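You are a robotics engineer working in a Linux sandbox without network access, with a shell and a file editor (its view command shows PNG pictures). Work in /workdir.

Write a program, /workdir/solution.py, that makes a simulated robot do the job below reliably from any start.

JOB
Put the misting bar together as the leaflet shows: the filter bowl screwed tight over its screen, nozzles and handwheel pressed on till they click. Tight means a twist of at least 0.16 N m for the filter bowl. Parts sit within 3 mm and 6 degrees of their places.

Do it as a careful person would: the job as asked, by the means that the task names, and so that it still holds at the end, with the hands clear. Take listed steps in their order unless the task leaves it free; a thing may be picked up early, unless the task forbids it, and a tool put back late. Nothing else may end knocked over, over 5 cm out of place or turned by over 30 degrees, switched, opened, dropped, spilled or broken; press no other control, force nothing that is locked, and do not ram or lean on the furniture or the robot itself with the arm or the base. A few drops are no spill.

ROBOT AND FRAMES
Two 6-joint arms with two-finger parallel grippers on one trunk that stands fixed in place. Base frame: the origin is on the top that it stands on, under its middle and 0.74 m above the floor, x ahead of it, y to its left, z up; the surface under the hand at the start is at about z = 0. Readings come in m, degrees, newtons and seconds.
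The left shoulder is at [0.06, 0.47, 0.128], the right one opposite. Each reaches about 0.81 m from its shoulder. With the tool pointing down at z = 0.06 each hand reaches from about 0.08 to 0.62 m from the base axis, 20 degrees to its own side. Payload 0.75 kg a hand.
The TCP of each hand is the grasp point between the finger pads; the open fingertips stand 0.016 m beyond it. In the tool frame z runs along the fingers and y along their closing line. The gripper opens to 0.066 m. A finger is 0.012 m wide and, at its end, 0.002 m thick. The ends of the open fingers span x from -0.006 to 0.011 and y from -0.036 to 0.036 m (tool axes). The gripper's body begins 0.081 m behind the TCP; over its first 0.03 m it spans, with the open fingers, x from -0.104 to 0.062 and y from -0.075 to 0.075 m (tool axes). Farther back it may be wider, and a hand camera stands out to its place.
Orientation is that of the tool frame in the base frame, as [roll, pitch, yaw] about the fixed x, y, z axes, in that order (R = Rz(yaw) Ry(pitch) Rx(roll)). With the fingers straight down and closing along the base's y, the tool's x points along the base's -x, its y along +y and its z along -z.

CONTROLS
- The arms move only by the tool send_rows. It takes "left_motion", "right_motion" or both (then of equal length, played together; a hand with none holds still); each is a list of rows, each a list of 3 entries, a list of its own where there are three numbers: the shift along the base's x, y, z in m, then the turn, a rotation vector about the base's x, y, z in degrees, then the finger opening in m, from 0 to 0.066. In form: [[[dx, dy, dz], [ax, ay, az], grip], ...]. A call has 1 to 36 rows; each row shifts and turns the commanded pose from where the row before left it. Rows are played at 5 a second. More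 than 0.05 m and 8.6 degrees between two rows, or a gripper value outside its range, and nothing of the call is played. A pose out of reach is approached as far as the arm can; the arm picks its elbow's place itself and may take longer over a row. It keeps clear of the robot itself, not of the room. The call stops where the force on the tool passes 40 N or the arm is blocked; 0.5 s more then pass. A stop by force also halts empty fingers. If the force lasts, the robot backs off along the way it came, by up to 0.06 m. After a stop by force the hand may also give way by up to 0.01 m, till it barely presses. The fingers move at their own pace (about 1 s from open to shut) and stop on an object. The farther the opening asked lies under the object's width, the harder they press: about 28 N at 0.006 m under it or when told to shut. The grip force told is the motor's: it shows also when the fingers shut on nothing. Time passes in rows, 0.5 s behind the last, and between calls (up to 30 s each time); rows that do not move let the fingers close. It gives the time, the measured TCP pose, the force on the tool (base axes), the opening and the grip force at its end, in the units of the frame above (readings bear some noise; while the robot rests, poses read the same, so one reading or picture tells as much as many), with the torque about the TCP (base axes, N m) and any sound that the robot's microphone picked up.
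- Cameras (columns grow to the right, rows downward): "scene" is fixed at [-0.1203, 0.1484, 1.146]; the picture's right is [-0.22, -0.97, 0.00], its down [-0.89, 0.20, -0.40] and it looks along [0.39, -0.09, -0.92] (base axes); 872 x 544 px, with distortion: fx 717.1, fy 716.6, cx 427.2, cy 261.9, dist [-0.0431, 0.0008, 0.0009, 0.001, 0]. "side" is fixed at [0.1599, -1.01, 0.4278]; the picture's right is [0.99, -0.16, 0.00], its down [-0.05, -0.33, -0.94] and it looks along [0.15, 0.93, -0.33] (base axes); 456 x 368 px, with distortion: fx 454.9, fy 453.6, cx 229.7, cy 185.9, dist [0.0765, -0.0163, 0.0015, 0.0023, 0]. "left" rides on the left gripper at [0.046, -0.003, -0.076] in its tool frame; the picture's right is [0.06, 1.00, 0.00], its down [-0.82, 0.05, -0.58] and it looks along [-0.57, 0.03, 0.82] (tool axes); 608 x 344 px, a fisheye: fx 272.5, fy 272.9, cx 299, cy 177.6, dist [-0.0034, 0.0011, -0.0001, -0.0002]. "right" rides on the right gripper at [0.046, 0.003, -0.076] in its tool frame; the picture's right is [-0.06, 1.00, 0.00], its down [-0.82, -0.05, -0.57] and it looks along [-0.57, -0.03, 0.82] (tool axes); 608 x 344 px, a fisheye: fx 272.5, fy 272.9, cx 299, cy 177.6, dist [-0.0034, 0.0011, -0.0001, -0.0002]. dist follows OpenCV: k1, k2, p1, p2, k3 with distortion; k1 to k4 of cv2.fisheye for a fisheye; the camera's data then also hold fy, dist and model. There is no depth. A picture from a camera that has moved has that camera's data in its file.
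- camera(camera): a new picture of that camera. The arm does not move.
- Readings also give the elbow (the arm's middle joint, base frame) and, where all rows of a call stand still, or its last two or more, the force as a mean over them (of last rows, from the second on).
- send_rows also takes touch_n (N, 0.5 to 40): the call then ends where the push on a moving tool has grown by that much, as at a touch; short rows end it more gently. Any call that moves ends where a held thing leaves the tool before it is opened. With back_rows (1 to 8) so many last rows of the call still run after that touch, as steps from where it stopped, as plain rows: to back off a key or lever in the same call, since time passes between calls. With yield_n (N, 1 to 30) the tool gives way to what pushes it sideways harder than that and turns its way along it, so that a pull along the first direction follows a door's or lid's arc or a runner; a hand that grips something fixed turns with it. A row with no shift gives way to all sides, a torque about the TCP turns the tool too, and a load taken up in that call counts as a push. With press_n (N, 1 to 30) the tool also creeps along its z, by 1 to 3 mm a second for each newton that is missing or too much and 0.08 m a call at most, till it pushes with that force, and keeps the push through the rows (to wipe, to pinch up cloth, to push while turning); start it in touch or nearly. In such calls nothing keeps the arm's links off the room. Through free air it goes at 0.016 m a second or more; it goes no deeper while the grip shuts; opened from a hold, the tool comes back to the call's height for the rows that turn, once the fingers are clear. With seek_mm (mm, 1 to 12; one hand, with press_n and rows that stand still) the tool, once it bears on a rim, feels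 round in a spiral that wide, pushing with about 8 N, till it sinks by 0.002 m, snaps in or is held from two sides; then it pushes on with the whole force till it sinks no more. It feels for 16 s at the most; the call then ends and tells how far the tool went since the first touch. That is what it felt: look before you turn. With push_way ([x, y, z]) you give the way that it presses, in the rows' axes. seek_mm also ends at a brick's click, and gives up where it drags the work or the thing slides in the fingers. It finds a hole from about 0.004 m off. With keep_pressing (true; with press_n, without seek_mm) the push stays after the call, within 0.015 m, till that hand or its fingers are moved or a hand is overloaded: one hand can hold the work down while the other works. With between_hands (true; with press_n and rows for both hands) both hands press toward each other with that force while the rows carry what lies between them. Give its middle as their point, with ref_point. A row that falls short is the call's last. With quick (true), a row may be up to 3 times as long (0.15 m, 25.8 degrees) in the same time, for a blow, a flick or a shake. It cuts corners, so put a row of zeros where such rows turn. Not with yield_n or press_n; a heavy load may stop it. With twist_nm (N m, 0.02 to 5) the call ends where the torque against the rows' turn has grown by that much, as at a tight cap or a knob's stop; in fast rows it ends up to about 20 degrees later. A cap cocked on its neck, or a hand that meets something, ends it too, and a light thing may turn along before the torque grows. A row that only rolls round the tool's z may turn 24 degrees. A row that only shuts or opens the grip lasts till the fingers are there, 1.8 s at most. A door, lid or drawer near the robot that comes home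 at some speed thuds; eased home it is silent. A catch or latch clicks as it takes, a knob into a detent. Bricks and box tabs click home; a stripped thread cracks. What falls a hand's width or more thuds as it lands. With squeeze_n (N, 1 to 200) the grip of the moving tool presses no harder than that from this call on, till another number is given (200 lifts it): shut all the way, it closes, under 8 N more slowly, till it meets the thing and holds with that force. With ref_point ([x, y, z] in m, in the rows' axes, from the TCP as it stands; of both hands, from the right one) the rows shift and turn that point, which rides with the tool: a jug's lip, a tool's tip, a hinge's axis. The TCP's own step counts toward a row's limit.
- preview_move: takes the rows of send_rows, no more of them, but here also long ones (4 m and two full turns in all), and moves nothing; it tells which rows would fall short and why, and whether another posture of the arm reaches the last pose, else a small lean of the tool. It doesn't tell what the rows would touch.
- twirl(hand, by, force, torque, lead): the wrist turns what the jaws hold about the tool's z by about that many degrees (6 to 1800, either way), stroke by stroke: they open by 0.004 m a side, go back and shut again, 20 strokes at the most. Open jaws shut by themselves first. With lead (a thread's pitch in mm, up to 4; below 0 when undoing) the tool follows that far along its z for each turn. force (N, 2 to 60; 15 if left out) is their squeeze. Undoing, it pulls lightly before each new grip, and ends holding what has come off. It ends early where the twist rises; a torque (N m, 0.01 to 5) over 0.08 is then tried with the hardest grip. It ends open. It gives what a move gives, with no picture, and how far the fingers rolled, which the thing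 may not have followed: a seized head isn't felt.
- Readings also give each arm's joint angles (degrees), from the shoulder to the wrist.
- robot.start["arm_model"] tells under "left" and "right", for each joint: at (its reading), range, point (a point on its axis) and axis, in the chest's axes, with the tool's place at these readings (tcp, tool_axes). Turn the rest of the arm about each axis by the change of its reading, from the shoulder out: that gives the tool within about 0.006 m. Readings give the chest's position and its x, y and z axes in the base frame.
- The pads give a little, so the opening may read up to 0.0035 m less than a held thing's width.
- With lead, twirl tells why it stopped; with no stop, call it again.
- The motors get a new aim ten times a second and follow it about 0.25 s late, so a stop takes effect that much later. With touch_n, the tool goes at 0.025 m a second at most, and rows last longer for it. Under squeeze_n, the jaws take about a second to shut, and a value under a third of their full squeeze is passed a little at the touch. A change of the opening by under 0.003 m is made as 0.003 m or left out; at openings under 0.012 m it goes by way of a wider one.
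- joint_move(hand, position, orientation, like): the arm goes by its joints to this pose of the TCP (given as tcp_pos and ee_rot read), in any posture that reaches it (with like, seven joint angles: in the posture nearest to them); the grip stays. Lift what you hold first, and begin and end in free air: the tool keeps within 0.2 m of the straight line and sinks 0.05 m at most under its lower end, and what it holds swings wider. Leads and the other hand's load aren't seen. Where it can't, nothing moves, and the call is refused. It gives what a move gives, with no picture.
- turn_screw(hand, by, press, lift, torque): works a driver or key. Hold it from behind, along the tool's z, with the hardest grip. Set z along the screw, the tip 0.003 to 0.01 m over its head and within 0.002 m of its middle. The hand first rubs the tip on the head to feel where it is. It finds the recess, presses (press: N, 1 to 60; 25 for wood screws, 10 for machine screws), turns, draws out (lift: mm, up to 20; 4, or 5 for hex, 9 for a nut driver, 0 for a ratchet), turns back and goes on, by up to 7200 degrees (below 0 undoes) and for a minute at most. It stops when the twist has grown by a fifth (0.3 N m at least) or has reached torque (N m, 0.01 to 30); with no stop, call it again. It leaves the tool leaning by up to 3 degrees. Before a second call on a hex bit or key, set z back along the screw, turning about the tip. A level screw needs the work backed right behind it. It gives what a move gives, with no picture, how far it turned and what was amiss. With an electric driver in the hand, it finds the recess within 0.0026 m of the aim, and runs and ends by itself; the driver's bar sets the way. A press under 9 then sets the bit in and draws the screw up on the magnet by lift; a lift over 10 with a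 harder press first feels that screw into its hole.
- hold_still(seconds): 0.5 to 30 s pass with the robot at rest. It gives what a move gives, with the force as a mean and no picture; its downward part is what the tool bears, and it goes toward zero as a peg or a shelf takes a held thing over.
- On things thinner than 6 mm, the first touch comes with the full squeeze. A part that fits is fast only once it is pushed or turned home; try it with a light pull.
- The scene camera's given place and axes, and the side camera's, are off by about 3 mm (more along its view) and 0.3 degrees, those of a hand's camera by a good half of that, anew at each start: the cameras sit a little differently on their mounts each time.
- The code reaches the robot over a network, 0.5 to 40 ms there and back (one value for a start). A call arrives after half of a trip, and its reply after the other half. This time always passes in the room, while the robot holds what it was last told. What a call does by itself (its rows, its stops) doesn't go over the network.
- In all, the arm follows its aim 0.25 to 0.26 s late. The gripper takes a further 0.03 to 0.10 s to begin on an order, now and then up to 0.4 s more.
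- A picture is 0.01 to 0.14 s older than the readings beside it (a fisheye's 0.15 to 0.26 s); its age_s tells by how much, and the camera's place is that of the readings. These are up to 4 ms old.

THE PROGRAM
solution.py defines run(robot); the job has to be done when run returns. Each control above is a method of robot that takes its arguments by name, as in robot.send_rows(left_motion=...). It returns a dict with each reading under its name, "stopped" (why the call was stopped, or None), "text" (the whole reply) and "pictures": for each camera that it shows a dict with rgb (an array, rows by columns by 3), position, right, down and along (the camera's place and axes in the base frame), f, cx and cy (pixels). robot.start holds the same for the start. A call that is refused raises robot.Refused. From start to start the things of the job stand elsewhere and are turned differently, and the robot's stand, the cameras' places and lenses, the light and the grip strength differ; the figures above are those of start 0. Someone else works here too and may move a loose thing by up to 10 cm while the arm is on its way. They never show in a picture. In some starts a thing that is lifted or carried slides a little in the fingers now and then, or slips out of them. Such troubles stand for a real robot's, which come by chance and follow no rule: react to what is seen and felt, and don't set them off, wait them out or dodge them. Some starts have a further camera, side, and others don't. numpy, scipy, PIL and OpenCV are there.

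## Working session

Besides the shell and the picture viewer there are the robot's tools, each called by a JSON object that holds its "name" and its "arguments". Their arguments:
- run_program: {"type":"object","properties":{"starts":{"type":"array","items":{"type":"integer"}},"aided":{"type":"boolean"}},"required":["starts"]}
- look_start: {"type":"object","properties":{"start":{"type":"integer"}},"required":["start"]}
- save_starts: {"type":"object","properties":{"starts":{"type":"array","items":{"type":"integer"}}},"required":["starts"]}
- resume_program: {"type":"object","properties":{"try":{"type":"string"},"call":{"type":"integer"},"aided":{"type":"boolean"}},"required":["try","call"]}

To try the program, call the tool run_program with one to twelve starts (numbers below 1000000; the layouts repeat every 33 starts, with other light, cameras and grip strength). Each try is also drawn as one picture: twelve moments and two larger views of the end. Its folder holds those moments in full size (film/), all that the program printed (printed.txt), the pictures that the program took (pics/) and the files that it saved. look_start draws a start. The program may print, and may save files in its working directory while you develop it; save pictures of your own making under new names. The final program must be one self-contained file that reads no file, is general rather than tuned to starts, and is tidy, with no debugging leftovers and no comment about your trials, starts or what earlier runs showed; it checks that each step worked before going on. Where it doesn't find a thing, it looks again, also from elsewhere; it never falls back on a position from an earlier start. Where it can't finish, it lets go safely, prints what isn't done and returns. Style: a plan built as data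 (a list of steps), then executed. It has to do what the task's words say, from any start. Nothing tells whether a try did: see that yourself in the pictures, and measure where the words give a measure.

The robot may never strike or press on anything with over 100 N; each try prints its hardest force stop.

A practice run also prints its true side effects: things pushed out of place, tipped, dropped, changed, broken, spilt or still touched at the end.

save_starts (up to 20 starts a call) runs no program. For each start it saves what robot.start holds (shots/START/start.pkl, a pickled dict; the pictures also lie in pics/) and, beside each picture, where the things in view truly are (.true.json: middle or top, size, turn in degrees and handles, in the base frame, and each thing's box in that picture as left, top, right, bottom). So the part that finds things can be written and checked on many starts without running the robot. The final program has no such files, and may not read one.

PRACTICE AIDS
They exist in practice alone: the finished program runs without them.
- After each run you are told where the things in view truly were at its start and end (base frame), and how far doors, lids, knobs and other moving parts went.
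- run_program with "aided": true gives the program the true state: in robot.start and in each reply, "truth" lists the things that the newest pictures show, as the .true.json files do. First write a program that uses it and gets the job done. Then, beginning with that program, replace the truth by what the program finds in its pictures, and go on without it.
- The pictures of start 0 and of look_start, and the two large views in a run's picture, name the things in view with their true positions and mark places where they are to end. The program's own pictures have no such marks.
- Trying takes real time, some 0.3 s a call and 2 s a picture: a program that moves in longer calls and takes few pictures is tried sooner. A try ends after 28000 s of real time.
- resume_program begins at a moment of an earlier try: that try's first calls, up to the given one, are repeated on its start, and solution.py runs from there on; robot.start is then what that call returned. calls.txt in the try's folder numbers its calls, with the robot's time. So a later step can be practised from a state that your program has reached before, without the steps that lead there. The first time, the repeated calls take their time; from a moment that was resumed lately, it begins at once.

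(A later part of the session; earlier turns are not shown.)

```bash
cd /workdir/dev && cat -n job.py
```

```text
     1	from grasp import *
     2	
     3	SQUEEZE = {SCREEN: 15, BOWL: 20}
     4	TIGHT = 0.28
     5	
     6	
     7	class Seat:
     8	    """Where a part belongs, in the pipe's frame (mm). The part meets it so much higher (entry), is sighted from higher
     9	    still (hover) and is pushed down with up to so many newtons."""
    10	
    11	    def __init__(self, name, kind, x, z, entry, hover, force, clicks=False):
    12	        self.name, self.kind, self.T, self.force, self.clicks = name, kind, at(x, 0, z), force, clicks
    13	        self.entry, self.hover = entry * MM, hover * MM
    14	
    15	
    16	WHEEL_SEAT = Seat("the handwheel", WHEEL, STEM, 66.5, 13, 38, 34, clicks=True)
    17	SCREEN_SEAT = Seat("the filter screen", SCREEN, HEAD, 56.5, 11, 33, 9)
    18	THREAD = Seat("the filter bowl", BOWL, HEAD, 65, 10, 67, 4)
    19	BOWL_SEAT = Seat("the tight filter bowl", BOWL, HEAD, 56.5, 12, 75, 0)
    20	RISER_SEATS = [Seat("riser %d" % (i + 1), RISER, x, 47, 23, 42, 27) for i, x in enumerate(SOCKETS)]
    21	NOZZLE_SEATS = [Seat("nozzle %d" % (i + 1), NOZZLE, x, 127, 10.5, 30, 34, clicks=True) for i, x in enumerate(SOCKETS)]
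    22	
    23	
    24	def seat_point(bench, seat):
    25	    return apply(bench.gauge.pipe() @ seat.T, seat.kind.middle)
    26	
    27	
    28	def fits(opening, grip):
    29	    return abs(opening / MM - grip.width + 1) < 4
    30	
    31	
    32	def check_grip(arm):
    33	    if not fits(arm.opening, arm.held.grip):
    34	        raise Trouble("the %s has slipped" % arm.held.kind.name)
    35	
    36	
    37	def take(bench, part, grasp, doubt):
    38	    """Sight a part from just before it, go in and close the fingers on it."""
    39	    arm, kind = grasp.arm, part.kind
    40	    bench.reach(arm, backed(part.T @ grasp.G, stand_off(kind, grasp.G)))
    41	    for again in (False, True):
    42	        view = hand_picture(bench, arm)
    43	        look, before = finder(bench, view), part.middle
    44	        score, part.T = look.follow(kind, part.T, doubt(look))
    45	        say('    pre', where(part), score, (part.middle - before) * 1000, keep('pre', view, bench, (kind, part.T)))  #dbg
    46	        if score < 0.35:
    47	            raise Trouble("the %s is not where it was" % kind.name)
    48	        if again or np.linalg.norm(part.middle - before) < 5 * MM:
    49	            break
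    50	        arm.slide(backed(part.T @ grasp.G, stand_off(kind, grasp.G)))
    51	    T = part.T @ grasp.G
    52	    arm.fingers_to(grasp.opening)
    53	    arm.slide(backed(T, 0.008 + kind.radius * abs(grasp.G[2, 0]) / 2), step=0.009)
    54	    arm.settle(PAD, T[:3, 2], 1.5 * MM)
    55	    arm.slide(T, step=0.005)
    56	    st(arm, 'at grasp')  #dbg
    57	    seen = inv(arm.tool) @ part.T
    58	    arm.fingers_to(0, squeeze_n=SQUEEZE.get(kind, 200))
    59	    st(arm, 'shut')  #dbg
    60	    if not fits(arm.opening, grasp.grip):
    61	        arm.fingers_to(grasp.opening)
    62	        arm.slide(backed(T, stand_off(kind, grasp.G)))
    63	        raise Trouble("the fingers did not close on the %s as they should" % kind.name)
    64	    arm.held = between_pads(Part(kind, seen), grasp.grip)
    65	    view = hand_picture(bench, arm)
    66	    score, T = fit_held(bench, arm, view, arm.held.T, [0.5, 1.5, 1], [0.7, 0.3, 0.7])
    67	    say('    ref', score, mm(gap(pose(p=PAD), T @ inv(arm.held.T) @ pose(p=PAD))), keep('ref', view, bench, (kind, arm.tool @ arm.held.T)))  #dbg
    68	
    69	
    70	def between_pads(part, grip):
    71	    """The pads have set the part's axis midway between them and parallel to them."""
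    72	    middle, axis = apply(part.T, UP * grip.height * MM), part.T[:3, 2]
    73	    R = turn(np.cross(axis, unit(axis * [1, 0, 1]))) @ part.T[:3, :3]
    74	    part.T, part.grip = pose(R, middle * [1, 0, 1] - R[:, 2] * grip.height * MM), grip
    75	    return part
    76	
    77	
    78	def pick(bench, seat):
    79	    """Find a loose part for the seat and lift it."""
    80	    if not any(part.kind is seat.kind for part in bench.loose):
    81	        search(bench, seat.kind)
    82	    part = min((part for part in bench.loose if part.kind is seat.kind),
    83	               key=lambda part: bench.mishaps_near(part.middle) - part.score)
    84	    try:
    85	        part = look_closely(bench, bench.nearest_arms(part.middle)[0], part)
    86	        grasp = best_grasp(bench, part, seat)
    87	        say('  grasp', where(part), grasp.arm.name, grasp.cost, 'slant %.0f' % np.degrees(np.arctan2(-grasp.G[2, 0], -grasp.G[2, 2])), grasp.opening * 1000)  #dbg
    88	        take(bench, part, grasp, lambda look: look.doubt(part.kind, part.T, 0.002, 4))
    89	    except Trouble:
    90	        bench.mishaps.append(part.middle)
    91	        raise
    92	    bench.loose.remove(part)
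    93	    if cup_round(part.kind, part.T):
    94	        bench.cups.append(rod(13, 0, 16, part.T))
    95	    arm = grasp.arm
    96	    arm.slide(shifted(arm.target, UP * 0.025), step=0.006)
    97	    check_grip(arm)
    98	    return arm
    99	
   100	
   101	def let_go(bench, arm):
   102	    """Open the fingers and draw back from the part, which stays where it is."""
   103	    part = arm.held
   104	    arm.fingers_to(let_go_width(part.grip))
   105	    arm.held, T = None, arm.target
   106	    for distance in np.array([1, 0.7, 0.4]) * stand_off(part.kind, inv(part.T)):
   107	        if arm.chain.inverse(backed(T, distance))[1][0] > 0:
   108	            arm.slide(backed(T, distance), step=0.009)
   109	            break
   110	    bench.spread(arm)
   111	
   112	
   113	def set_down(bench, arm, owner):
   114	    """Put the held part where the owner can take it."""
   115	    part, rest = arm.held, best_rest(bench, arm, owner)
   116	    say('  set down', where(Part(part.kind, rest)))  #dbg
   117	    bench.reach(arm, shifted(rest, UP * 0.035) @ inv(part.T))
   118	    sight_held(bench, arm, hand_picture(bench, arm))
   119	    arm.slide(shifted(rest, UP * 0.006) @ inv(part.T))
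   120	    arm.settle(apply(part.T, part.kind.middle), near=1.5 * MM)
   121	    arm.slide(shifted(rest, -UP * MM) @ inv(part.T), step=0.003)
   122	    bench.loose.append(Part(part.kind, rest))
   123	    let_go(bench, arm)
   124	
   125	
   126	def hand_over(bench, giver):
   127	    """Pass a part that is held by its foot to the other hand."""
   128	    part, (P, grasp) = giver.held, best_meeting(bench, giver)
   129	    bench.reach(giver, P @ inv(part.T))
   130	    sight_held(bench, giver, hand_picture(bench, giver))
   131	    take(bench, Part(part.kind, giver.tool @ part.T), grasp, lambda look: doubt_about(part.kind.middle, [3, 3, 0.01], 0.003))
   132	    let_go(bench, giver)
   133	    bench.park(giver)
   134	    check_grip(grasp.arm)
   135	
   136	
   137	def fetch(bench, seat):
   138	    """Get a part into a hand in such a way that it can be seated: that arm, and the part's pose on the seat."""
   139	    for _ in range(5):
   140	        arm = next((arm for arm in bench.arms if arm.held), None) or pick(bench, seat)
   141	        G = inv(arm.held.T)
   142	        cost = rate_seating(bench, arm, seat, arm.held.grip, G) + bench.rng.random(len(SPINS)) * 0.3 * bench.tries
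   143	        say('  seating', arm.name, cost.min())  #dbg
   144	        if cost.min() < DETOUR + 1 + 0.3 * bench.tries and arm.held.score > 0:
   145	            return arm, seat.T @ SPINS[cost.argmin()]
   146	        if arm.held.grip is not seat.kind.grips[0]:
   147	            hand_over(bench, arm)
   148	        else:
   149	            set_down(bench, arm, bench.nearest_arms(seat_point(bench, seat))[0])
   150	    raise Trouble("no grasp lets %s be seated" % seat.name)
   151	
   152	
   153	def line_up(bench, arm, seat, place):
   154	    """Sight the part and the pipe from above the seat, and stop just over it. Gives the tool's pose when seated."""
   155	    part = arm.held
   156	
   157	    def seated():
   158	        return bench.gauge.pipe() @ place @ inv(part.T)
   159	
   160	    for _ in range(4):
   161	        before, view = seated(), hand_picture(bench, arm)
   162	        check_grip(arm)
   163	        sight_held(bench, arm, view)
   164	        check_pipe(bench, view)
   165	        change = gap(before, seated())
   166	        if np.linalg.norm(change[3:]) < 3 * MM and np.linalg.norm(change[:3]) < np.radians(4):
   167	            break
   168	        arm.slide(shifted(seated(), UP * seat.hover))
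   169	    arm.slide(shifted(seated(), UP * (seat.entry + 4 * MM)), step=0.006)
   170	    arm.settle(part.T[:3, 3])
   171	    st(arm, 'lined up')  #dbg
   172	    return seated()
   173	
   174	
   175	def bear_down(arm, seat, T, point):
   176	    """Push straight down toward the tool's pose T, ever harder, following the part as it sinks. Gives how high that
   177	    point of the tool ended, whether the part clicked, and whether it bore the full push."""
   178	    def height():
   179	        return (apply(arm.tool, point) - apply(T, point))[2]
   180	
   181	    clicks, push, aim, borne = arm.clicks, 0, seat.entry - 2.5 * MM, False
   182	    try:
   183	        while push < 45 and aim > -9 * MM:
   184	            before = height()
   185	            aim = min(aim, before - 3 * MM)
   186	            arm.slide(shifted(T, UP * aim), step=0.004, push=-UP * push)
   187	            force = arm.reply[arm.name + "_ft_force"][2]
   188	            say('      push', push, 'h', height() * 1000, 'side', (apply(arm.tool, point) - apply(T, point))[:2] * 1000, np.array(arm.reply[arm.name + '_ft_force']), 'open', arm.opening * 1000)  #dbg
   189	            stuck = before - height() < 0.8 * MM
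   190	            borne = stuck and force > seat.force
   191	            on_rim = stuck and force > 15 and height() > seat.entry - 1.5 * MM
   192	            if borne or on_rim or seat.clicks and arm.clicks > clicks:
   193	                break
   194	            if stuck or before - height() < 3 * MM and force > 5:
   195	                push += np.clip(seat.force + 2 - force, 2 * stuck, 7)
   196	    except Trouble:
   197	        borne = arm.held is None or arm.opening > 3 * MM
   198	    arm.slide(shifted(T, UP * height()), step=0.02)
   199	    return height(), arm.clicks > clicks, borne
   200	
   201	
   202	def insert(bench, seat, arm, place):
   203	    """Bring the held part onto its seat, push it down and let go."""
   204	    part = arm.held
   205	    hover = shifted(bench.gauge.pipe() @ place @ inv(part.T), UP * seat.hover)
   206	    bench.reach(arm, hover)
   207	    if arm.chain.inverse(shifted(hover, UP * 0.025 + bench.gauge.pipe()[:3, 1] * 0.02))[1][0] > 0:  #dbg
   208	        arm.slide(shifted(hover, UP * 0.025 + bench.gauge.pipe()[:3, 1] * 0.02))  #dbg
   209	        keep('aside', hand_picture(bench, arm), bench, (part.kind, arm.tool @ part.T))  #dbg
   210	        arm.slide(hover)  #dbg
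   211	    for _ in range(3):
   212	        T = line_up(bench, arm, seat, place)
   213	        bench.begun.add(seat)
   214	        height, clicked, borne = bear_down(arm, seat, T, part.T[:3, 3])
   215	        entered = height < seat.entry - 3 * MM
   216	        if entered and seat.clicks and not clicked:
   217	            entered = height_on_seat(bench, hand_picture(bench, arm), seat) is not None
   218	        if clicked or entered:
   219	            bench.fitted[seat] = Part(seat.kind, seat.T)
   220	            if clicked if seat.clicks else borne and height < 2 * MM:
   221	                bench.home.add(seat)
   222	            return let_go(bench, arm)
   223	        arm.slide(shifted(T, UP * seat.hover), step=0.006)
   224	    part.score = 0
   225	    raise Trouble("%s does not go onto its seat" % seat.name)
   226	
   227	
   228	def press(bench, seat, high):
   229	    """Press a part that stands so much too high home, with the fingertips on its top."""
   230	    kind, tip = seat.kind, np.array([3, 0, 16.3]) * MM
   231	    opening, options = 0.019 * (kind is SCREEN), []
   232	    for arm in bench.arms:
   233	        for slant in (0, -15, -30):
   234	            T = bench.gauge.pipe() @ seat.T @ SPINS @ hold(Grip(kind.length / MM, 0, (), 16.3), slant)
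   235	            cost = rate_poses(bench, arm, [T, shifted(T, UP * 0.06)], hand_balls(opening), bench.obstacles(arm, seat, True))
   236	            far = np.linalg.norm(T[0, :3, 3] - arm.chain.shoulder)
   237	            options.append((cost.min() - slant / 15 + 2 * far, arm, inv(bench.gauge.pipe()) @ T[cost.argmin()]))
   238	    cost, arm, place = min(options, key=lambda option: option[0])
   239	    if not np.isfinite(cost):
   240	        raise Trouble("%s cannot be reached" % seat.name)
   241	    bench.reach(arm, shifted(bench.gauge.pipe() @ place, UP * 0.06))
   242	    check_pipe(bench, hand_picture(bench, arm))
   243	    T = bench.gauge.pipe() @ place
   244	    arm.fingers_to(opening, squeeze_n=10)
   245	    arm.slide(shifted(T, UP * (max(high, 0) + 7 * MM)))
   246	    arm.settle(tip)
   247	    if any(bear_down(arm, seat, T, tip)[1:]):
   248	        bench.home.add(seat)
   249	    arm.slide(shifted(T, UP * 0.06))
   250	    bench.spread(arm)
   251	
   252	
   253	def views_of(bench, point, distance):
   254	    """Hand cameras' pictures of a point: from where a hand is if it is near, then aslant from several sides."""
   255	    arms = [arm for arm in bench.nearest_arms(point) if not arm.held]
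   256	    for arm in arms:
   257	        if np.linalg.norm(apply(inv(arm.tool), point) - UP * 0.09) < 0.06:
   258	            yield hand_picture(bench, arm)
   259	    for twist in (0, 45, -45):
   260	        view = look_at(bench, arms, point, distance, twist=twist, lean=35)
   261	        if view is not None:
   262	            yield view
   263	
   264	
   265	def height_on_seat(bench, view, seat):
   266	    """How far a picture shows the seat's part to stand too high, or None if it does not show it there."""
   267	    score, offset = sight_seat(bench, view, seat, seat.entry / 2)
   268	    straight = offset[2, 2] > np.cos(np.radians(5)) and np.linalg.norm(offset[:2, 3]) < 3 * MM
   269	    return offset[2, 3] if score > 0.45 and straight else None
   270	
   271	
   272	def inspect(bench, seat, enough=3 * MM):
   273	    """How far the seat's part stands too high, or None if none is there; one view is enough if it shows it that low."""
   274	    heights = []
   275	    for view in views_of(bench, seat_point(bench, seat), 0.06 + 0.5 * seat.kind.length):
   276	        check_pipe(bench, view)
   277	        heights += [high for high in [height_on_seat(bench, view, seat)] if high is not None]
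   278	        if len(heights) > 1 or heights and heights[0] < enough:
   279	            break
   280	    return heights[-1] if heights else None
   281	
   282	
   283	def fit(bench, seat):
   284	    """Put a part on its seat and home, going on from wherever an earlier attempt got to."""
   285	    high = inspect(bench, seat) if seat in bench.begun and not any(arm.held for arm in bench.arms) else None
   286	    if high is None:
   287	        bench.forget(seat)
   288	        insert(bench, seat, *fetch(bench, seat))
   289	        high = inspect(bench, seat, 3 * MM if seat in bench.home else 1)
   290	    if high is not None:
   291	        bench.fitted[seat] = Part(seat.kind, seat.T)
   292	        if seat is not THREAD and (seat not in bench.home or high > 3 * MM):
   293	            press(bench, seat, high)
   294	            high = inspect(bench, seat)
   295	    if high is None:
   296	        bench.forget(seat)
   297	        raise Trouble("%s is not on its seat" % seat.name)
   298	    if seat is not THREAD and (seat not in bench.home or high > 3 * MM):
   299	        raise Trouble("%s does not go home" % seat.name)
   300	
   301	
   302	def twist(arm):
   303	    """The torque that the tool meets against a turn about its z."""
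   304	    return -arm.tool[:3, 2] @ arm.reply[arm.name + "_ft_torque"]
   305	
   306	
   307	def regrip(arm, T, roll, squeeze):
   308	    """Open the fingers round the bowl, turn the wrist back to this angle and close them again. Gives the twist that
   309	    is read while the wrist turns freely."""
   310	    arm.fingers_to(0.055)
   311	    arm.regain_aim()
   312	    arm.slide(T @ about_z(gap(T, arm.target)[2]), rest=0)
   313	    arm.roll(roll - 6 - np.degrees(arm.goal[5]) * arm.chain.sense, rest=0)
   314	    arm.roll(6, 3)
   315	    free = twist(arm)
   316	    arm.settle(np.zeros(3), near=1.3 * MM)
   317	    arm.fingers_to(0, squeeze_n=squeeze)
   318	    st(arm, 'regrip %.2f' % free)  #dbg
   319	    if not fits(arm.opening, BOWL.grips[0]):
   320	        raise Trouble("the fingers did not close on the filter bowl as they should")
   321	    return free
   322	
   323	
   324	def run_down(arm, T):
   325	    """One light stroke; whether the bowl came to a stop in it."""
   326	    regrip(arm, T, -135, 12)
   327	    arm.slide(arm.target, push=-UP * 3, rest=0)
   328	    try:
   329	        arm.roll(270, twist_nm=0.1)
   330	    except Trouble as stop:  #dbg
   331	        say('     stop', stop, twist(arm), np.degrees(arm.q[5]))  #dbg
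   332	        return True  #dbg
   333	    except Trouble:
   334	        return True
   335	    say('     stroke', twist(arm))  #dbg
   336	    return False
   337	
   338	
   339	def turn_tight(arm, T):
   340	    """One slow stroke with the hardest grip; whether it made the bowl tight."""
   341	    free, twists = regrip(arm, T, -45, 200), [0]
   342	    arm.slide(arm.target, push=-UP * 6, rest=0)
   343	    while len(twists) < 25 and np.mean(twists[-2:]) < TIGHT:
   344	        arm.roll(4, 2)
   345	        twists.append(twist(arm) - free)
   346	    say('     turn', np.array(twists))  #dbg
   347	    return np.mean(twists[-2:]) >= TIGHT
   348	
   349	
   350	def tighten(bench):
   351	    """Screw the bowl down till it stops, then turn it on till it is tight, and see that it is down on its seat."""
   352	    bench.forget(BOWL_SEAT)
   353	    if bench.tries and inspect(bench, BOWL_SEAT, 1) is None:
   354	        fit(bench, THREAD)
   355	    bench.fitted[THREAD] = Part(BOWL, THREAD.T)
   356	    arm, G = bench.nearest_arms(seat_point(bench, THREAD))[0], hold(BOWL.grips[0], 0, aside=0)
   357	    places = THREAD.T @ SPINS @ G
   358	    place = places[np.abs(arm.chain.inverse(bench.gauge.pipe() @ places)[0][:, 5]).argmin()]
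   359	    bench.reach(arm, backed(bench.gauge.pipe() @ place, stand_off(BOWL, G)))
   360	    check_pipe(bench, hand_picture(bench, arm))
   361	    T = bench.gauge.pipe() @ place
   362	    arm.slide(T, step=0.009)
   363	    sunk = (shifted(T, -UP * min(2 * stroke, 8) * MM) for stroke in range(12))
   364	    tight = any(run_down(arm, low) and turn_tight(arm, low) for low in sunk)
   365	    arm.held = Part(BOWL, inv(G))
   366	    arm.slide(arm.target, rest=0)
   367	    let_go(bench, arm)
   368	    if not tight:
   369	        raise Trouble("the filter bowl does not get tight")
   370	    bench.fitted[BOWL_SEAT] = Part(BOWL, BOWL_SEAT.T)
   371	    del bench.fitted[THREAD]
   372	    high = inspect(bench, BOWL_SEAT, 2.5 * MM)
   373	    if high is None or high > 3 * MM:
   374	        raise Trouble("the filter bowl is not down on its seat")
   375	
   376	
   377	def check_all(bench):
   378	    """See from afar that the parts are still in their places, and attend to any that is in doubt."""
   379	    view = overview(bench)
   380	    for seat in [WHEEL_SEAT, BOWL_SEAT] + NOZZLE_SEATS:
   381	        high = height_on_seat(bench, view, seat)
   382	        if high is None or high > 3 * MM:
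   383	            if seat is not BOWL_SEAT:
   384	                fit(bench, seat)
   385	            elif inspect(bench, seat) is None:
   386	                raise Trouble("the filter bowl is no longer on its seat")
   387	
   388	
   389	def clear_hands(bench):
   390	    """Set down whatever is held and draw both arms back."""
   391	    for arm in bench.arms:
   392	        if arm.held:
   393	            set_down(bench, arm, arm)
   394	        bench.park(arm)
   395	
   396	
   397	def recover(bench):
   398	    """Free the fingers, see what they still hold and look over the table again."""
   399	    for arm in bench.arms:
   400	        if arm.held and arm.opening < 2.5 * MM:
   401	            arm.held = None
   402	        elif arm.held and not fits(arm.opening, arm.held.grip):
   403	            arm.held.grip, arm.held.score = arm.held.kind.grips[0]._replace(width=arm.opening / MM + 1), 0
   404	        if not arm.held and arm.grip < arm.opening - MM:
   405	            arm.fingers_to(arm.opening + 0.012)
   406	    survey(bench)
   407	
   408	
   409	Step = namedtuple("Step", "title action arguments", defaults=[()])
   410	PLAN = [Step("look over the table", survey),
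   411	        *[Step("learn the %s arm's errors" % name, calibrate, (name,)) for name in HANDS],
   412	        Step("find the parts", survey),
   413	        Step("press the handwheel on", fit, (WHEEL_SEAT,)),
   414	        Step("put the screen into the filter head", fit, (SCREEN_SEAT,)),
   415	        Step("put the bowl over the screen", fit, (THREAD,)),
   416	        Step("screw the bowl tight", tighten),
   417	        *[Step("push %s into its socket" % seat.name, fit, (seat,)) for seat in RISER_SEATS],
   418	        *[Step("press %s on" % seat.name, fit, (seat,)) for seat in NOZZLE_SEATS],
   419	        Step("check the finished bar", check_all),
   420	        Step("draw the hands back", clear_hands)]
   421	
   422	
   423	def carry_out(bench, step, attempts=8):
   424	    """Try a step till it has worked; otherwise give the last trouble."""
   425	    for bench.tries in range(attempts):
   426	        say('STEP', step.title, bench.tries, '(real %d s)' % (time.time() - T0))  #dbg
   427	        try:
   428	            if bench.tries:
   429	                recover(bench)
   430	            step.action(bench, *step.arguments)
   431	            return None
   432	        except Trouble as trouble:
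   433	            say('TROUBLE', trouble)  #dbg
   434	            reason = str(trouble)
   435	    return reason
   436	
   437	
   438	def run(robot):
   439	    bench = Bench(robot)
   440	    for i, step in enumerate(PLAN):
   441	        reason = carry_out(bench, step)
   442	        if reason:
   443	            carry_out(bench, Step("let go", clear_hands), 3)
   444	            print("Stopped: %s. Not done: %s." % (reason, "; ".join(left.title for left in PLAN[i:])))
   445	            return
   446	    print("The misting bar is put together.")
```

```bash
cd /workdir/dev && cat t_marks.py t_ref.py off.py t_plan.py crops.py; ls ../runs | tail -20; sed -n 1,140p ../runs/021_start39/out.txt | cut -c1-170
```

```text
from show import *
from marks import *
def mk(d):
    p=dict(d['pic']); p['rgb']=cv2.imdecode(p['rgb'],1); v=prepare(View(p),d['grey']); v.name=d['name']
    hide_fingers(v,fingers(d['opening'][v.name],inv(d['mount']))); return v
def inhand(d): return d['mount']@inv(d['cam'])@d['things'][0][1]
def marks_of(d): return Marks(mk(d),d['mount'],K[d['things'][0][0]],inhand(d))
if __name__=='__main__':
  for r in sys.argv[1:]:
    L=logof(r); line=r[4:]
    for i,d in enumerate(L):
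        if d['tag']=='ref': M=marks_of(d); line+='\n %d %s n%d:'%(i,d['things'][0][0][-6:],len(M.points))
        if d['tag']=='held':
            t0=time.time(); a,b,T=M.follow(mk(d)); z=M.z*[57.3,1e3,1e3]
            line+=' %.2f/%.2f'%(a,b)+(' #%d[%.0f° %.1f %.1f]'%(i,*z) if b-a>.03 else '')
    print(line,time.time()-t0)
from t_marks import *
import re
def fit(d,T,ang,sh):
    v=mk(d); back=inv(T); k=K[d['things'][0][0]]; tool=d['cam']@inv(d['mount'])
    cov=doubt_about(apply(back,PAD),ang,np.array(sh)*MM,back[:3,:3])
    f=refine(v,k.solids,inv(d['mount'])@T,inv(d['mount'])@T,cov,reaches=(6,4,3,2,2),up=(tool@T)[2,:3],others=fingers(d['opening'][v.name],back))
    g=mm(gap(pose(p=PAD),d['mount']@f.T@back@pose(p=PAD))); return f.score,g[[1,3,5]]
for r in sys.argv[2:]:
    L=logof(r); txt=open(glob.glob('/workdir/runs/%s/out.txt'%r)[0]).read()
    for i,d in enumerate(L):
        if d['tag']=='ref' and sys.argv[1] in d['things'][0][0]:
            T=inhand(d); G=inv(T); line='%s %3d sl%4.0f'%(r[9:],i,np.degrees(np.arctan2(-G[2,0],-G[2,2])))
            for e in [d]+[e for e in L[i+1:i+3] if e['tag']=='held']:
                s,g=fit(e,T,[.5,3,1],[1.5,.3,2]); line+=' | %.2f %4.0f° %4.1f %4.1f'%(s,*g)
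            seg=txt[txt.index('#%d\n'%i):]; seg=seg[:seg.index('STEP')]; P=re.findall(r'push (\S+) h (\S+) side \[\s*(\S+)\s+(\S+)\s*\] \[\s*(\S+)\s+(\S+)\s+(\S+)\s*\]',seg.split('seat ')[0])
            if P and 'SLID' not in seg.split('seat ')[0]:
                P=np.array(P,float); R=(e['cam']@inv(e['mount']))[:3,:3]; w=unit((R[:,2]+0.3*np.sign(R[:2,2]@R[:2,0])*R[:,0])[:2]); 
                line+=' || h0 %.1f end h %.1f F%.0f along %.1f Fa %.1f %s'%(P[1,1],P[-1,1],P[-1,6],P[-1,2:4]@w,P[-1,4:6]@w,'snap' if 'snap' in seg.split('seat ')[0] else '')
            print(line)
from job import *
import job, log, json, glob, sys
def shot(s):
    st=pickle.load(open(f'/workdir/shots/{s}/start.pkl','rb'))
    tr=json.load(open(glob.glob(f'/workdir/shots/{s}/pics/*scene.true.json')[0]))
    return st,(tr if isinstance(tr,list) else tr['things'])
class Fake:
    class Refused(Exception): pass
    def __init__(s,st): s.start=st
    def camera(s,camera): return s.start
def bench_of(s):
    st,tr=shot(s); b=Bench(Fake(st)); park=b.park; b.park=lambda a:None
    survey(b); return b,tr
def slant_of(G): return np.degrees(np.arctan2(-G[2,0],-G[2,2]))
from off import *
out={}
for s in map(int,sys.argv[2:]):
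    t0=time.time()
    try: b,tr=bench_of(s)
    except Exception: print(s,traceback.format_exc()[-300:]); continue
    t1=time.time(); line='%2d leaf %d boards %d cloth %d |'%(s,b.leaflet is not None,len(b.boards),len(b.cloth))
    for k in KINDS:
        T=[t for t in tr if k.name in t['name']]; P=[p for p in b.loose if p.kind is k]
        bad=[p for p in P if min([np.linalg.norm(p.middle-t['centre']) for t in T]+[9])>.015]
        line+=' %s %d/%d%s'%(k.name[-5:],len(P)-len(bad),len(T),' BAD%s'%[(p.middle.round(2).tolist(),round(p.score,2)) for p in bad] if bad else '')
    print(line,'%.0fs'%(t1-t0),flush=True)
    out[s]=dict(x=b.gauge.x,guess=b.gauge.pipe_guess,leaflet=b.leaflet,boards=b.boards,cloth=b.cloth,loose=[(p.kind.name,p.T) for p in b.loose])
pickle.dump(out,open(sys.argv[1],'wb'))
from show import *
ims=[]
for spec in sys.argv[2:]:
    r,idx=spec.split(':'); L=logof(r)
    for i in map(int,idx.split(',')):
        d=L[i]; v=unlog(d); im=(255*(v.rgb[:,:,::-1]/255.)**.65).astype('uint8'); s=1.6
        im=cv2.resize(im,None,fx=s,fy=s,interpolation=cv2.INTER_CUBIC); B=inv(d['cam'])
        for n,T in d['things'][:1]:
            v.free[:]=1; e=Outline(v,K[n].solids,B@T,pitch=5)
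            for u,w in (v.project(apply(B@T,e.P))+.5)*s-.5: cv2.circle(im,(int(round(u)),int(round(w))),0,(0,255,0),-1)
        im=im[int(40*s):int(int(sys.argv[1])*s),int(240*s):int(360*s)].copy(); cv2.putText(im,'%s %d %s'%(r[9:],i,d['tag']),(4,14),0,.5,(0,255,255),1); ims.append(im)
sheet(ims,8)
009_start2
010_start2
011_start2
012_start0
013_start0
014_start0
015_start0
016_start0
017_start0
018_start0
019_start0
020_start19
020_start27
020_start3
021_start3
021_start34
021_start37
021_start39
021_start52
021_start53
   0 STEP look over the table 0 (real 0 s)
   8     pipe scene 0.86 297 [ 0.14 -0.09 -0.   -0.51 -0.83  3.77] #0
   8   stock scene #1
   8       dwheel [149.9 254.3  13.5] tilt 0 head -151 sc 0.94
   8       screen [387.2 262.1  37. ] tilt 0 head 63 sc 0.75
   8       r bowl [387.3 357.2  39.5] tilt 0 head -155 sc 0.80
   8       riser [ 391.9 -396.4   53. ] tilt 0 head -7 sc 0.93
   8       riser [ 392.  -344.3   53. ] tilt 0 head -116 sc 0.91
   8       riser [ 391.8 -292.2   53. ] tilt 0 head -116 sc 0.89
   8       riser [ 392.  -240.3   53. ] tilt 0 head -54 sc 0.87
   8       nozzle [ 423.2 -473.1    9.9] tilt 89 head -141 sc 0.86
   8       nozzle [ 203.1 -247.2    9.9] tilt 91 head -44 sc 0.85
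   8       nozzle [ 432.6 -237.5   17.7] tilt 88 head -84 sc 0.75
   8 STEP learn the left arm's errors 0 (real 27 s)
  23     pipe left 0.89 339 [ -0.02   1.25  -2.08 -11.59  -5.06  -1.16] #2
  27     pipe left 0.87 473 [ 0.15 -0.06 -0.05  0.16 -0.07  0.48] #3
  31     pipe left 0.87 276 [ 0.12 -0.04 -0.14  0.5  -1.28  0.78] #4
  37     pipe left 0.91 358 [-0.08 -0.04  0.05 -0.11 -0.55  0.26] #5
  41     pipe left 0.87 309 [-0.06  0.1  -0.02 -0.53 -0.25 -0.41] #6
  41   offsets left [-0.5   0.05  0.02  0.69 -1.21  1.54] 5
  41 STEP learn the right arm's errors 0 (real 49 s)
  51     pipe right 0.87 234 [ -2.63  -2.14  -0.47  19.18 -12.27  -3.11] #7
  55     pipe right 0.84 428 [-0.02  0.04 -0.04  0.17  0.53  0.41] #8
  59     pipe right 0.78 410 [ 0.03  0.11  0.01 -0.79  0.25  0.6 ] #9
  64     pipe right 0.86 376 [-0.04  0.07 -0.1  -0.6  -0.21  0.14] #10
  69     pipe right 0.86 301 [-0.1  -0.04  0.11 -0.03 -0.07 -0.34] #11
  69   offsets right [ 0.61 -0.08  0.08 -0.84 -3.34 -0.28] 5
  69 STEP find the parts 0 (real 70 s)
  73     pipe scene 0.87 298 [ 0.03 -0.01 -0.03  0.12 -0.05  0.49] #12
  73   stock scene #13
  73       dwheel [150.  256.8  13.5] tilt 0 head -142 sc 0.94
  73       screen [387.2 265.5  37. ] tilt 0 head 60 sc 0.74
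  73       r bowl [387.1 360.6  39.5] tilt 0 head -150 sc 0.79
  73       riser [ 394.2 -392.9   53. ] tilt 0 head -45 sc 0.93
  73       riser [ 394.1 -340.7   53. ] tilt 0 head -104 sc 0.90
  73       riser [ 393.7 -288.5   53. ] tilt 0 head -111 sc 0.89
  73       riser [ 393.8 -236.8   53. ] tilt 0 head -23 sc 0.87
  73       nozzle [ 425.6 -469.2    9.9] tilt 89 head -140 sc 0.86
  73       nozzle [ 205.  -244.3    9.9] tilt 90 head -44 sc 0.84
  73       nozzle [ 433.4 -233.    19.8] tilt 86 head -86 sc 0.74
  73 STEP press the handwheel on 0 (real 92 s)
  89   stock left #14
  89       dwheel [149.4 257.9  14.1] tilt 0 head -76 sc 0.94
  89   grasp dwheel [149.4 257.9  14.1] tilt 0 head -76 sc 0.94 left 0.32 slant -15 57.0
 106     pre dwheel [149.1 256.8  13.9] tilt 0 head -75 sc 0.94 0.78 [-0.29 -1.1  -0.2 ] #15
 110     at grasp miss [ 0.95 -0.55  0.07] F [0.08 0.02 0.92] open 57.0 0.0
 112     shut miss [ 0.06 -0.6  -0.4 ] F [ 0.67 -0.17  1.  ] open 38.2 33.0
 112     ref 0.64 [ 0.01 -0.03 -0.01 -0.42 -0.12 -0.25] #16
 114   seating left 0.24
 124     held [(0.62, [0.0, -0.3, -0.0, -0.5, -0.2, -0.3]), (0.61, [-0.0, -1.5, -0.0, -0.8, -0.2, -0.0])] #18
 124     pipe left 0.89 225 [-0.14 -0.09  0.01 -0.12 -0.74 -0.02] #19
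 126     lined up miss [-0.58  0.2  -0.82] F [ 0.37 -0.24  0.64] open 38.2 33.2
 128       push 0 h 10.24 side [-0.31 -0.19] [-0.7  0.3  2.5] open 38.2
 129       push 0 h 6.83 side [-0.03  0.43] [1.5 2.  1.3] open 38.2
 130       push 0 h 3.24 side [-0.03  0.44] [0.9 1.4 1.8] open 38.2
 131       push 0 h 0.75 side [0.18 0.65] [1.2 0.6 4.9] open 38.2
 132       push 0 h 0.66 side [0.18 0.66] [ 1.2  1.3 10.5] open 38.2
 133       push 7.0 h 0.66 side [0.27 0.57] [ 1.1  2.4 11.9] open 38.2
 135       push 14.0 h 0.55 side [0.31 0.59] [ 0.   3.3 15.8] open 38.2
 136       push 21.0 h 0.45 side [0.19 0.58] [ 0.2  3.2 21.7] open 38.2
 137     heard: snap
 137       push 28.0 h -0.74 side [-0.01  0.42] [-1.   5.3 28. ] open 38.1
 144     pipe left 0.88 451 [-0.11 -0.07 -0.03  0.12 -0.34  0.16] #20
 144     seat the handwheel 0.75 [-0.13  0.18  0.    0.11  0.08 -0.06] #21
 144 STEP put the screen into the filter head 0 (real 155 s)
 150   stock left #22
 150       screen [385.2 267.1  37. ] tilt 0 head 159 sc 0.84
 150       r bowl [387.1 360.6  39.5] tilt 0 head -150 sc 0.48
 150   grasp screen [385.2 267.1  37. ] tilt 0 head 159 sc 0.84 left 0.12 slant 0 43.0
 157     pre screen [385.1 267.3  38.5] tilt 0 head -170 sc 0.84 0.69 [-0.16  0.2   1.47] #23
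 164     at grasp miss [ 0.47 -0.1  -0.74] F [0.45 0.04 0.58] open 43.0 0.1
 166     shut miss [-0.1  -0.63 -0.66] F [0.66 0.02 0.97] open 24.8 13.0
 166     ref 0.68 [-0.56 -0.14  0.    0.03 -0.06  0.19] #24
 168   seating left 0.06
 177     held [(0.61, [-0.4, -0.3, 0.0, -0.0, -0.0, 0.4]), (0.62, [-0.4, -0.1, 0.1, -0.2, -0.0, 0.9])] #26
 177     pipe left 0.87 164 [-0.05 -0.01 -0.03 -0.06  0.27  0.38] #27
 179     lined up miss [-0.26 -0.05 -0.11] F [ 0.19 -0.31  0.5 ] open 24.8 12.6
 181       push 0 h 8.8 side [ 0.24 -0.69] [-0.2 -0.1  2.5] open 24.8
 182       push 0 h 6.67 side [ 0.01 -1.01] [ 0.9 -0.6  2.8] open 24.8
 183       push 0 h 4.68 side [ 0.2  -0.99] [0.6 0.  3. ] open 24.8
 184       push 0 h 3.61 side [ 0.22 -1.03] [ 1.1 -0.3  2.9] open 24.8
 185       push 0 h 1.88 side [ 0.19 -1.34] [0.1 0.8 3.2] open 24.8
 186       push 0 h 1.78 side [ 0.6  -1.77] [ 0.8 -0.6 10.6] open 24.8
 192     pipe left 0.76 482 [-0.01 -0.02  0.08  0.06  0.07  0.06] #28
 192     seat the filter screen 0.79 [ 0.6   1.12 -0.   -0.51  0.19  4.34] #29
 194     pipe left 0.77 453 [ 0.01  0.    0.02  0.15  0.11 -0.02] #30
 203       push 0 h 9.85 side [0.08 0.99] [ 0.9 -1.1  1.5] open 18.0
 204       push 0 h 8.24 side [0.28 1.06] [0.6 0.  0. ] open 18.0
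 205       push 0 h 7.14 side [0.59 1.02] [-0.1 -0.2  0.7] open 18.0
 207       push 0 h 5.72 side [0.57 1.15] [-0.9  0.2  0.6] open 18.0
 208       push 0 h 4.2 side [0.61 0.92] [-0.3 -1.2  1.3] open 18.0
 209       push 0 h 2.72 side [1.03 0.83] [-0.5 -0.4  1. ] open 18.0
 210       push 0 h 0.73 side [1.12 0.77] [-0.4  0.1  2.6] open 18.0
 211       push 0 h -0.36 side [1.03 0.63] [ 0.  -0.3  2.6] open 18.0
 212       push 0 h -0.63 side [1.06 0.47] [0.5 0.6 3.9] open 18.0
 214       push 7.0 h -0.77 side [0.93 0.64] [-0.2  1.3  6.8] open 18.0
 215       push 11.2 h -0.88 side [0.83 1.1 ] [-0.5  1.8 13.5] open 18.0
 220     pipe left 0.82 456 [-0.01  0.05 -0.02  0.28  0.09  0.04] #31
 220     seat the filter screen 0.74 [ 0.38 -0.11 -0.   -0.22  0.01  3.22] #32
 224     pipe left 0.84 386 [ 0.1  -0.04  0.09 -0.37  0.13  0.12] #33
 224     seat the filter screen 0.82 [ 0.16  0.1   0.   -0.17 -0.04 -0.11] #34
 224 STEP put the bowl over the screen 0 (real 230 s)
 229   stock left #35
 229       r bowl [384.2 362.   40.1] tilt 0 head -141 sc 0.82
 229   grasp r bowl [384.2 362.   40.1] tilt 0 head -141 sc 0.82 left 0.73 slant 0 59.0
 233     pre r bowl [384.5 361.3  41.2] tilt 0 head -139 sc 0.82 0.7 [ 0.29 -0.72  1.17] #36
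 238     at grasp miss [-0.58  0.93  0.16] F [0.68 0.15 1.04] open 60.0 0.0
 240     shut miss [-1.06  0.48 -0.5 ] F [0.   0.3  1.34] open 40.6 19.2
 240     ref 0.78 [-0.14 -0.09  0.   -0.58  0.02 -0.24] #37
 242   seating left 0.33
 253     held [(0.66, [-0.1, -0.9, 0.0, -0.1, 0.0, -0.1]), (0.67, [0.0, -0.3, -0.0, -0.7, 0.1, 2.5])] #39
 253     pipe left 0.87 171 [-0.03 -0.   -0.05 -0.11 -0.22  0.02] #40
 256     lined up miss [-0.2  -0.03 -0.92] F [0.44 0.02 0.66] open 40.6 18.7
 258       push 0 h 5.69 side [-0.26 -0.02] [-0.4 -0.7  1.1] open 40.6
 259       push 0 h 2.79 side [-0.19  0.13] [0.  1.2 3.3] open 40.6
 260       push 0 h -1.13 side [-0.33  1.08] [0.4 1.2 3.3] open 40.6
 261       push 0 h -1.21 side [-0.31  0.95] [-1.1  3.3 11.1] open 40.6
 267     pipe left 0.75 408 [-0.   -0.02 -0.01  0.13  0.25  0.09] #41
 267     seat the filter bowl 0.48 [ 0.09 -0.48  0.   -0.2  -0.01 -0.46] #42
 267 STEP screw the bowl tight 0 (real 271 s)
 268     pipe left 0.74 415 [ 0.01 -0.05 -0.03  0.   -0.03  0.23] #43
 286     regrip 0.05 miss [-0.09 -0.23 -1.61] F [ 1.08 -1.06  0.33] open 41.3 10.2
 297      stroke 0.07
 314     regrip 0.04 miss [-0.21 -0.96 -0.12] F [ 0.12 -0.38  1.82] open 41.3 9.8
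 323      stroke 0.08
 340     regrip 0.01 miss [ 0.08 -0.17 -0.02] F [ 0.59 -0.66  1.28] open 41.3 9.8
 350      stroke 0.09
 369     regrip 0.01 miss [ 0.27 -0.11 -1.4 ] F [-0.24 -0.17  2.87] open 41.3 9.7
 378      stop stopped in row 34 (left hand): the torque grew by the amount asked; the commanded pose is now the measured one -0.07 -119.71
 395     regrip -0.00 miss [ 0.44 -0.05 -1.6 ] F [0.4  0.65 2.99] open 40.4 33.3
 399      turn [0.   0.28 0.32]
 404     pipe left 0.69 322 [ 0.03 -0.01 -0.    0.33  0.07 -0.02] #44
 404     seat the tight filter bowl 0.47 [ 0.25 -0.19 -0.   -0.1  -0.24  0.94] #45
 404 STEP push riser 1 into its socket 0 (real 404 s)
 414   stock right #46
 414       riser [ 394.8 -339.6   52.8] tilt 0 head -123 sc 0.92
 414       riser [ 395.1 -391.5   52.8] tilt 0 head -131 sc 0.91
 414       riser [ 394.3 -287.9   53.2] tilt 0 head 120 sc 0.85
 414       nozzle [ 425.4 -466.7    9.7] tilt 90 head -142 sc 0.92
 414   grasp riser [ 395.1 -391.5   52.8] tilt 0 head -131 sc 0.91 right 0.49 slant 0 29.6
```

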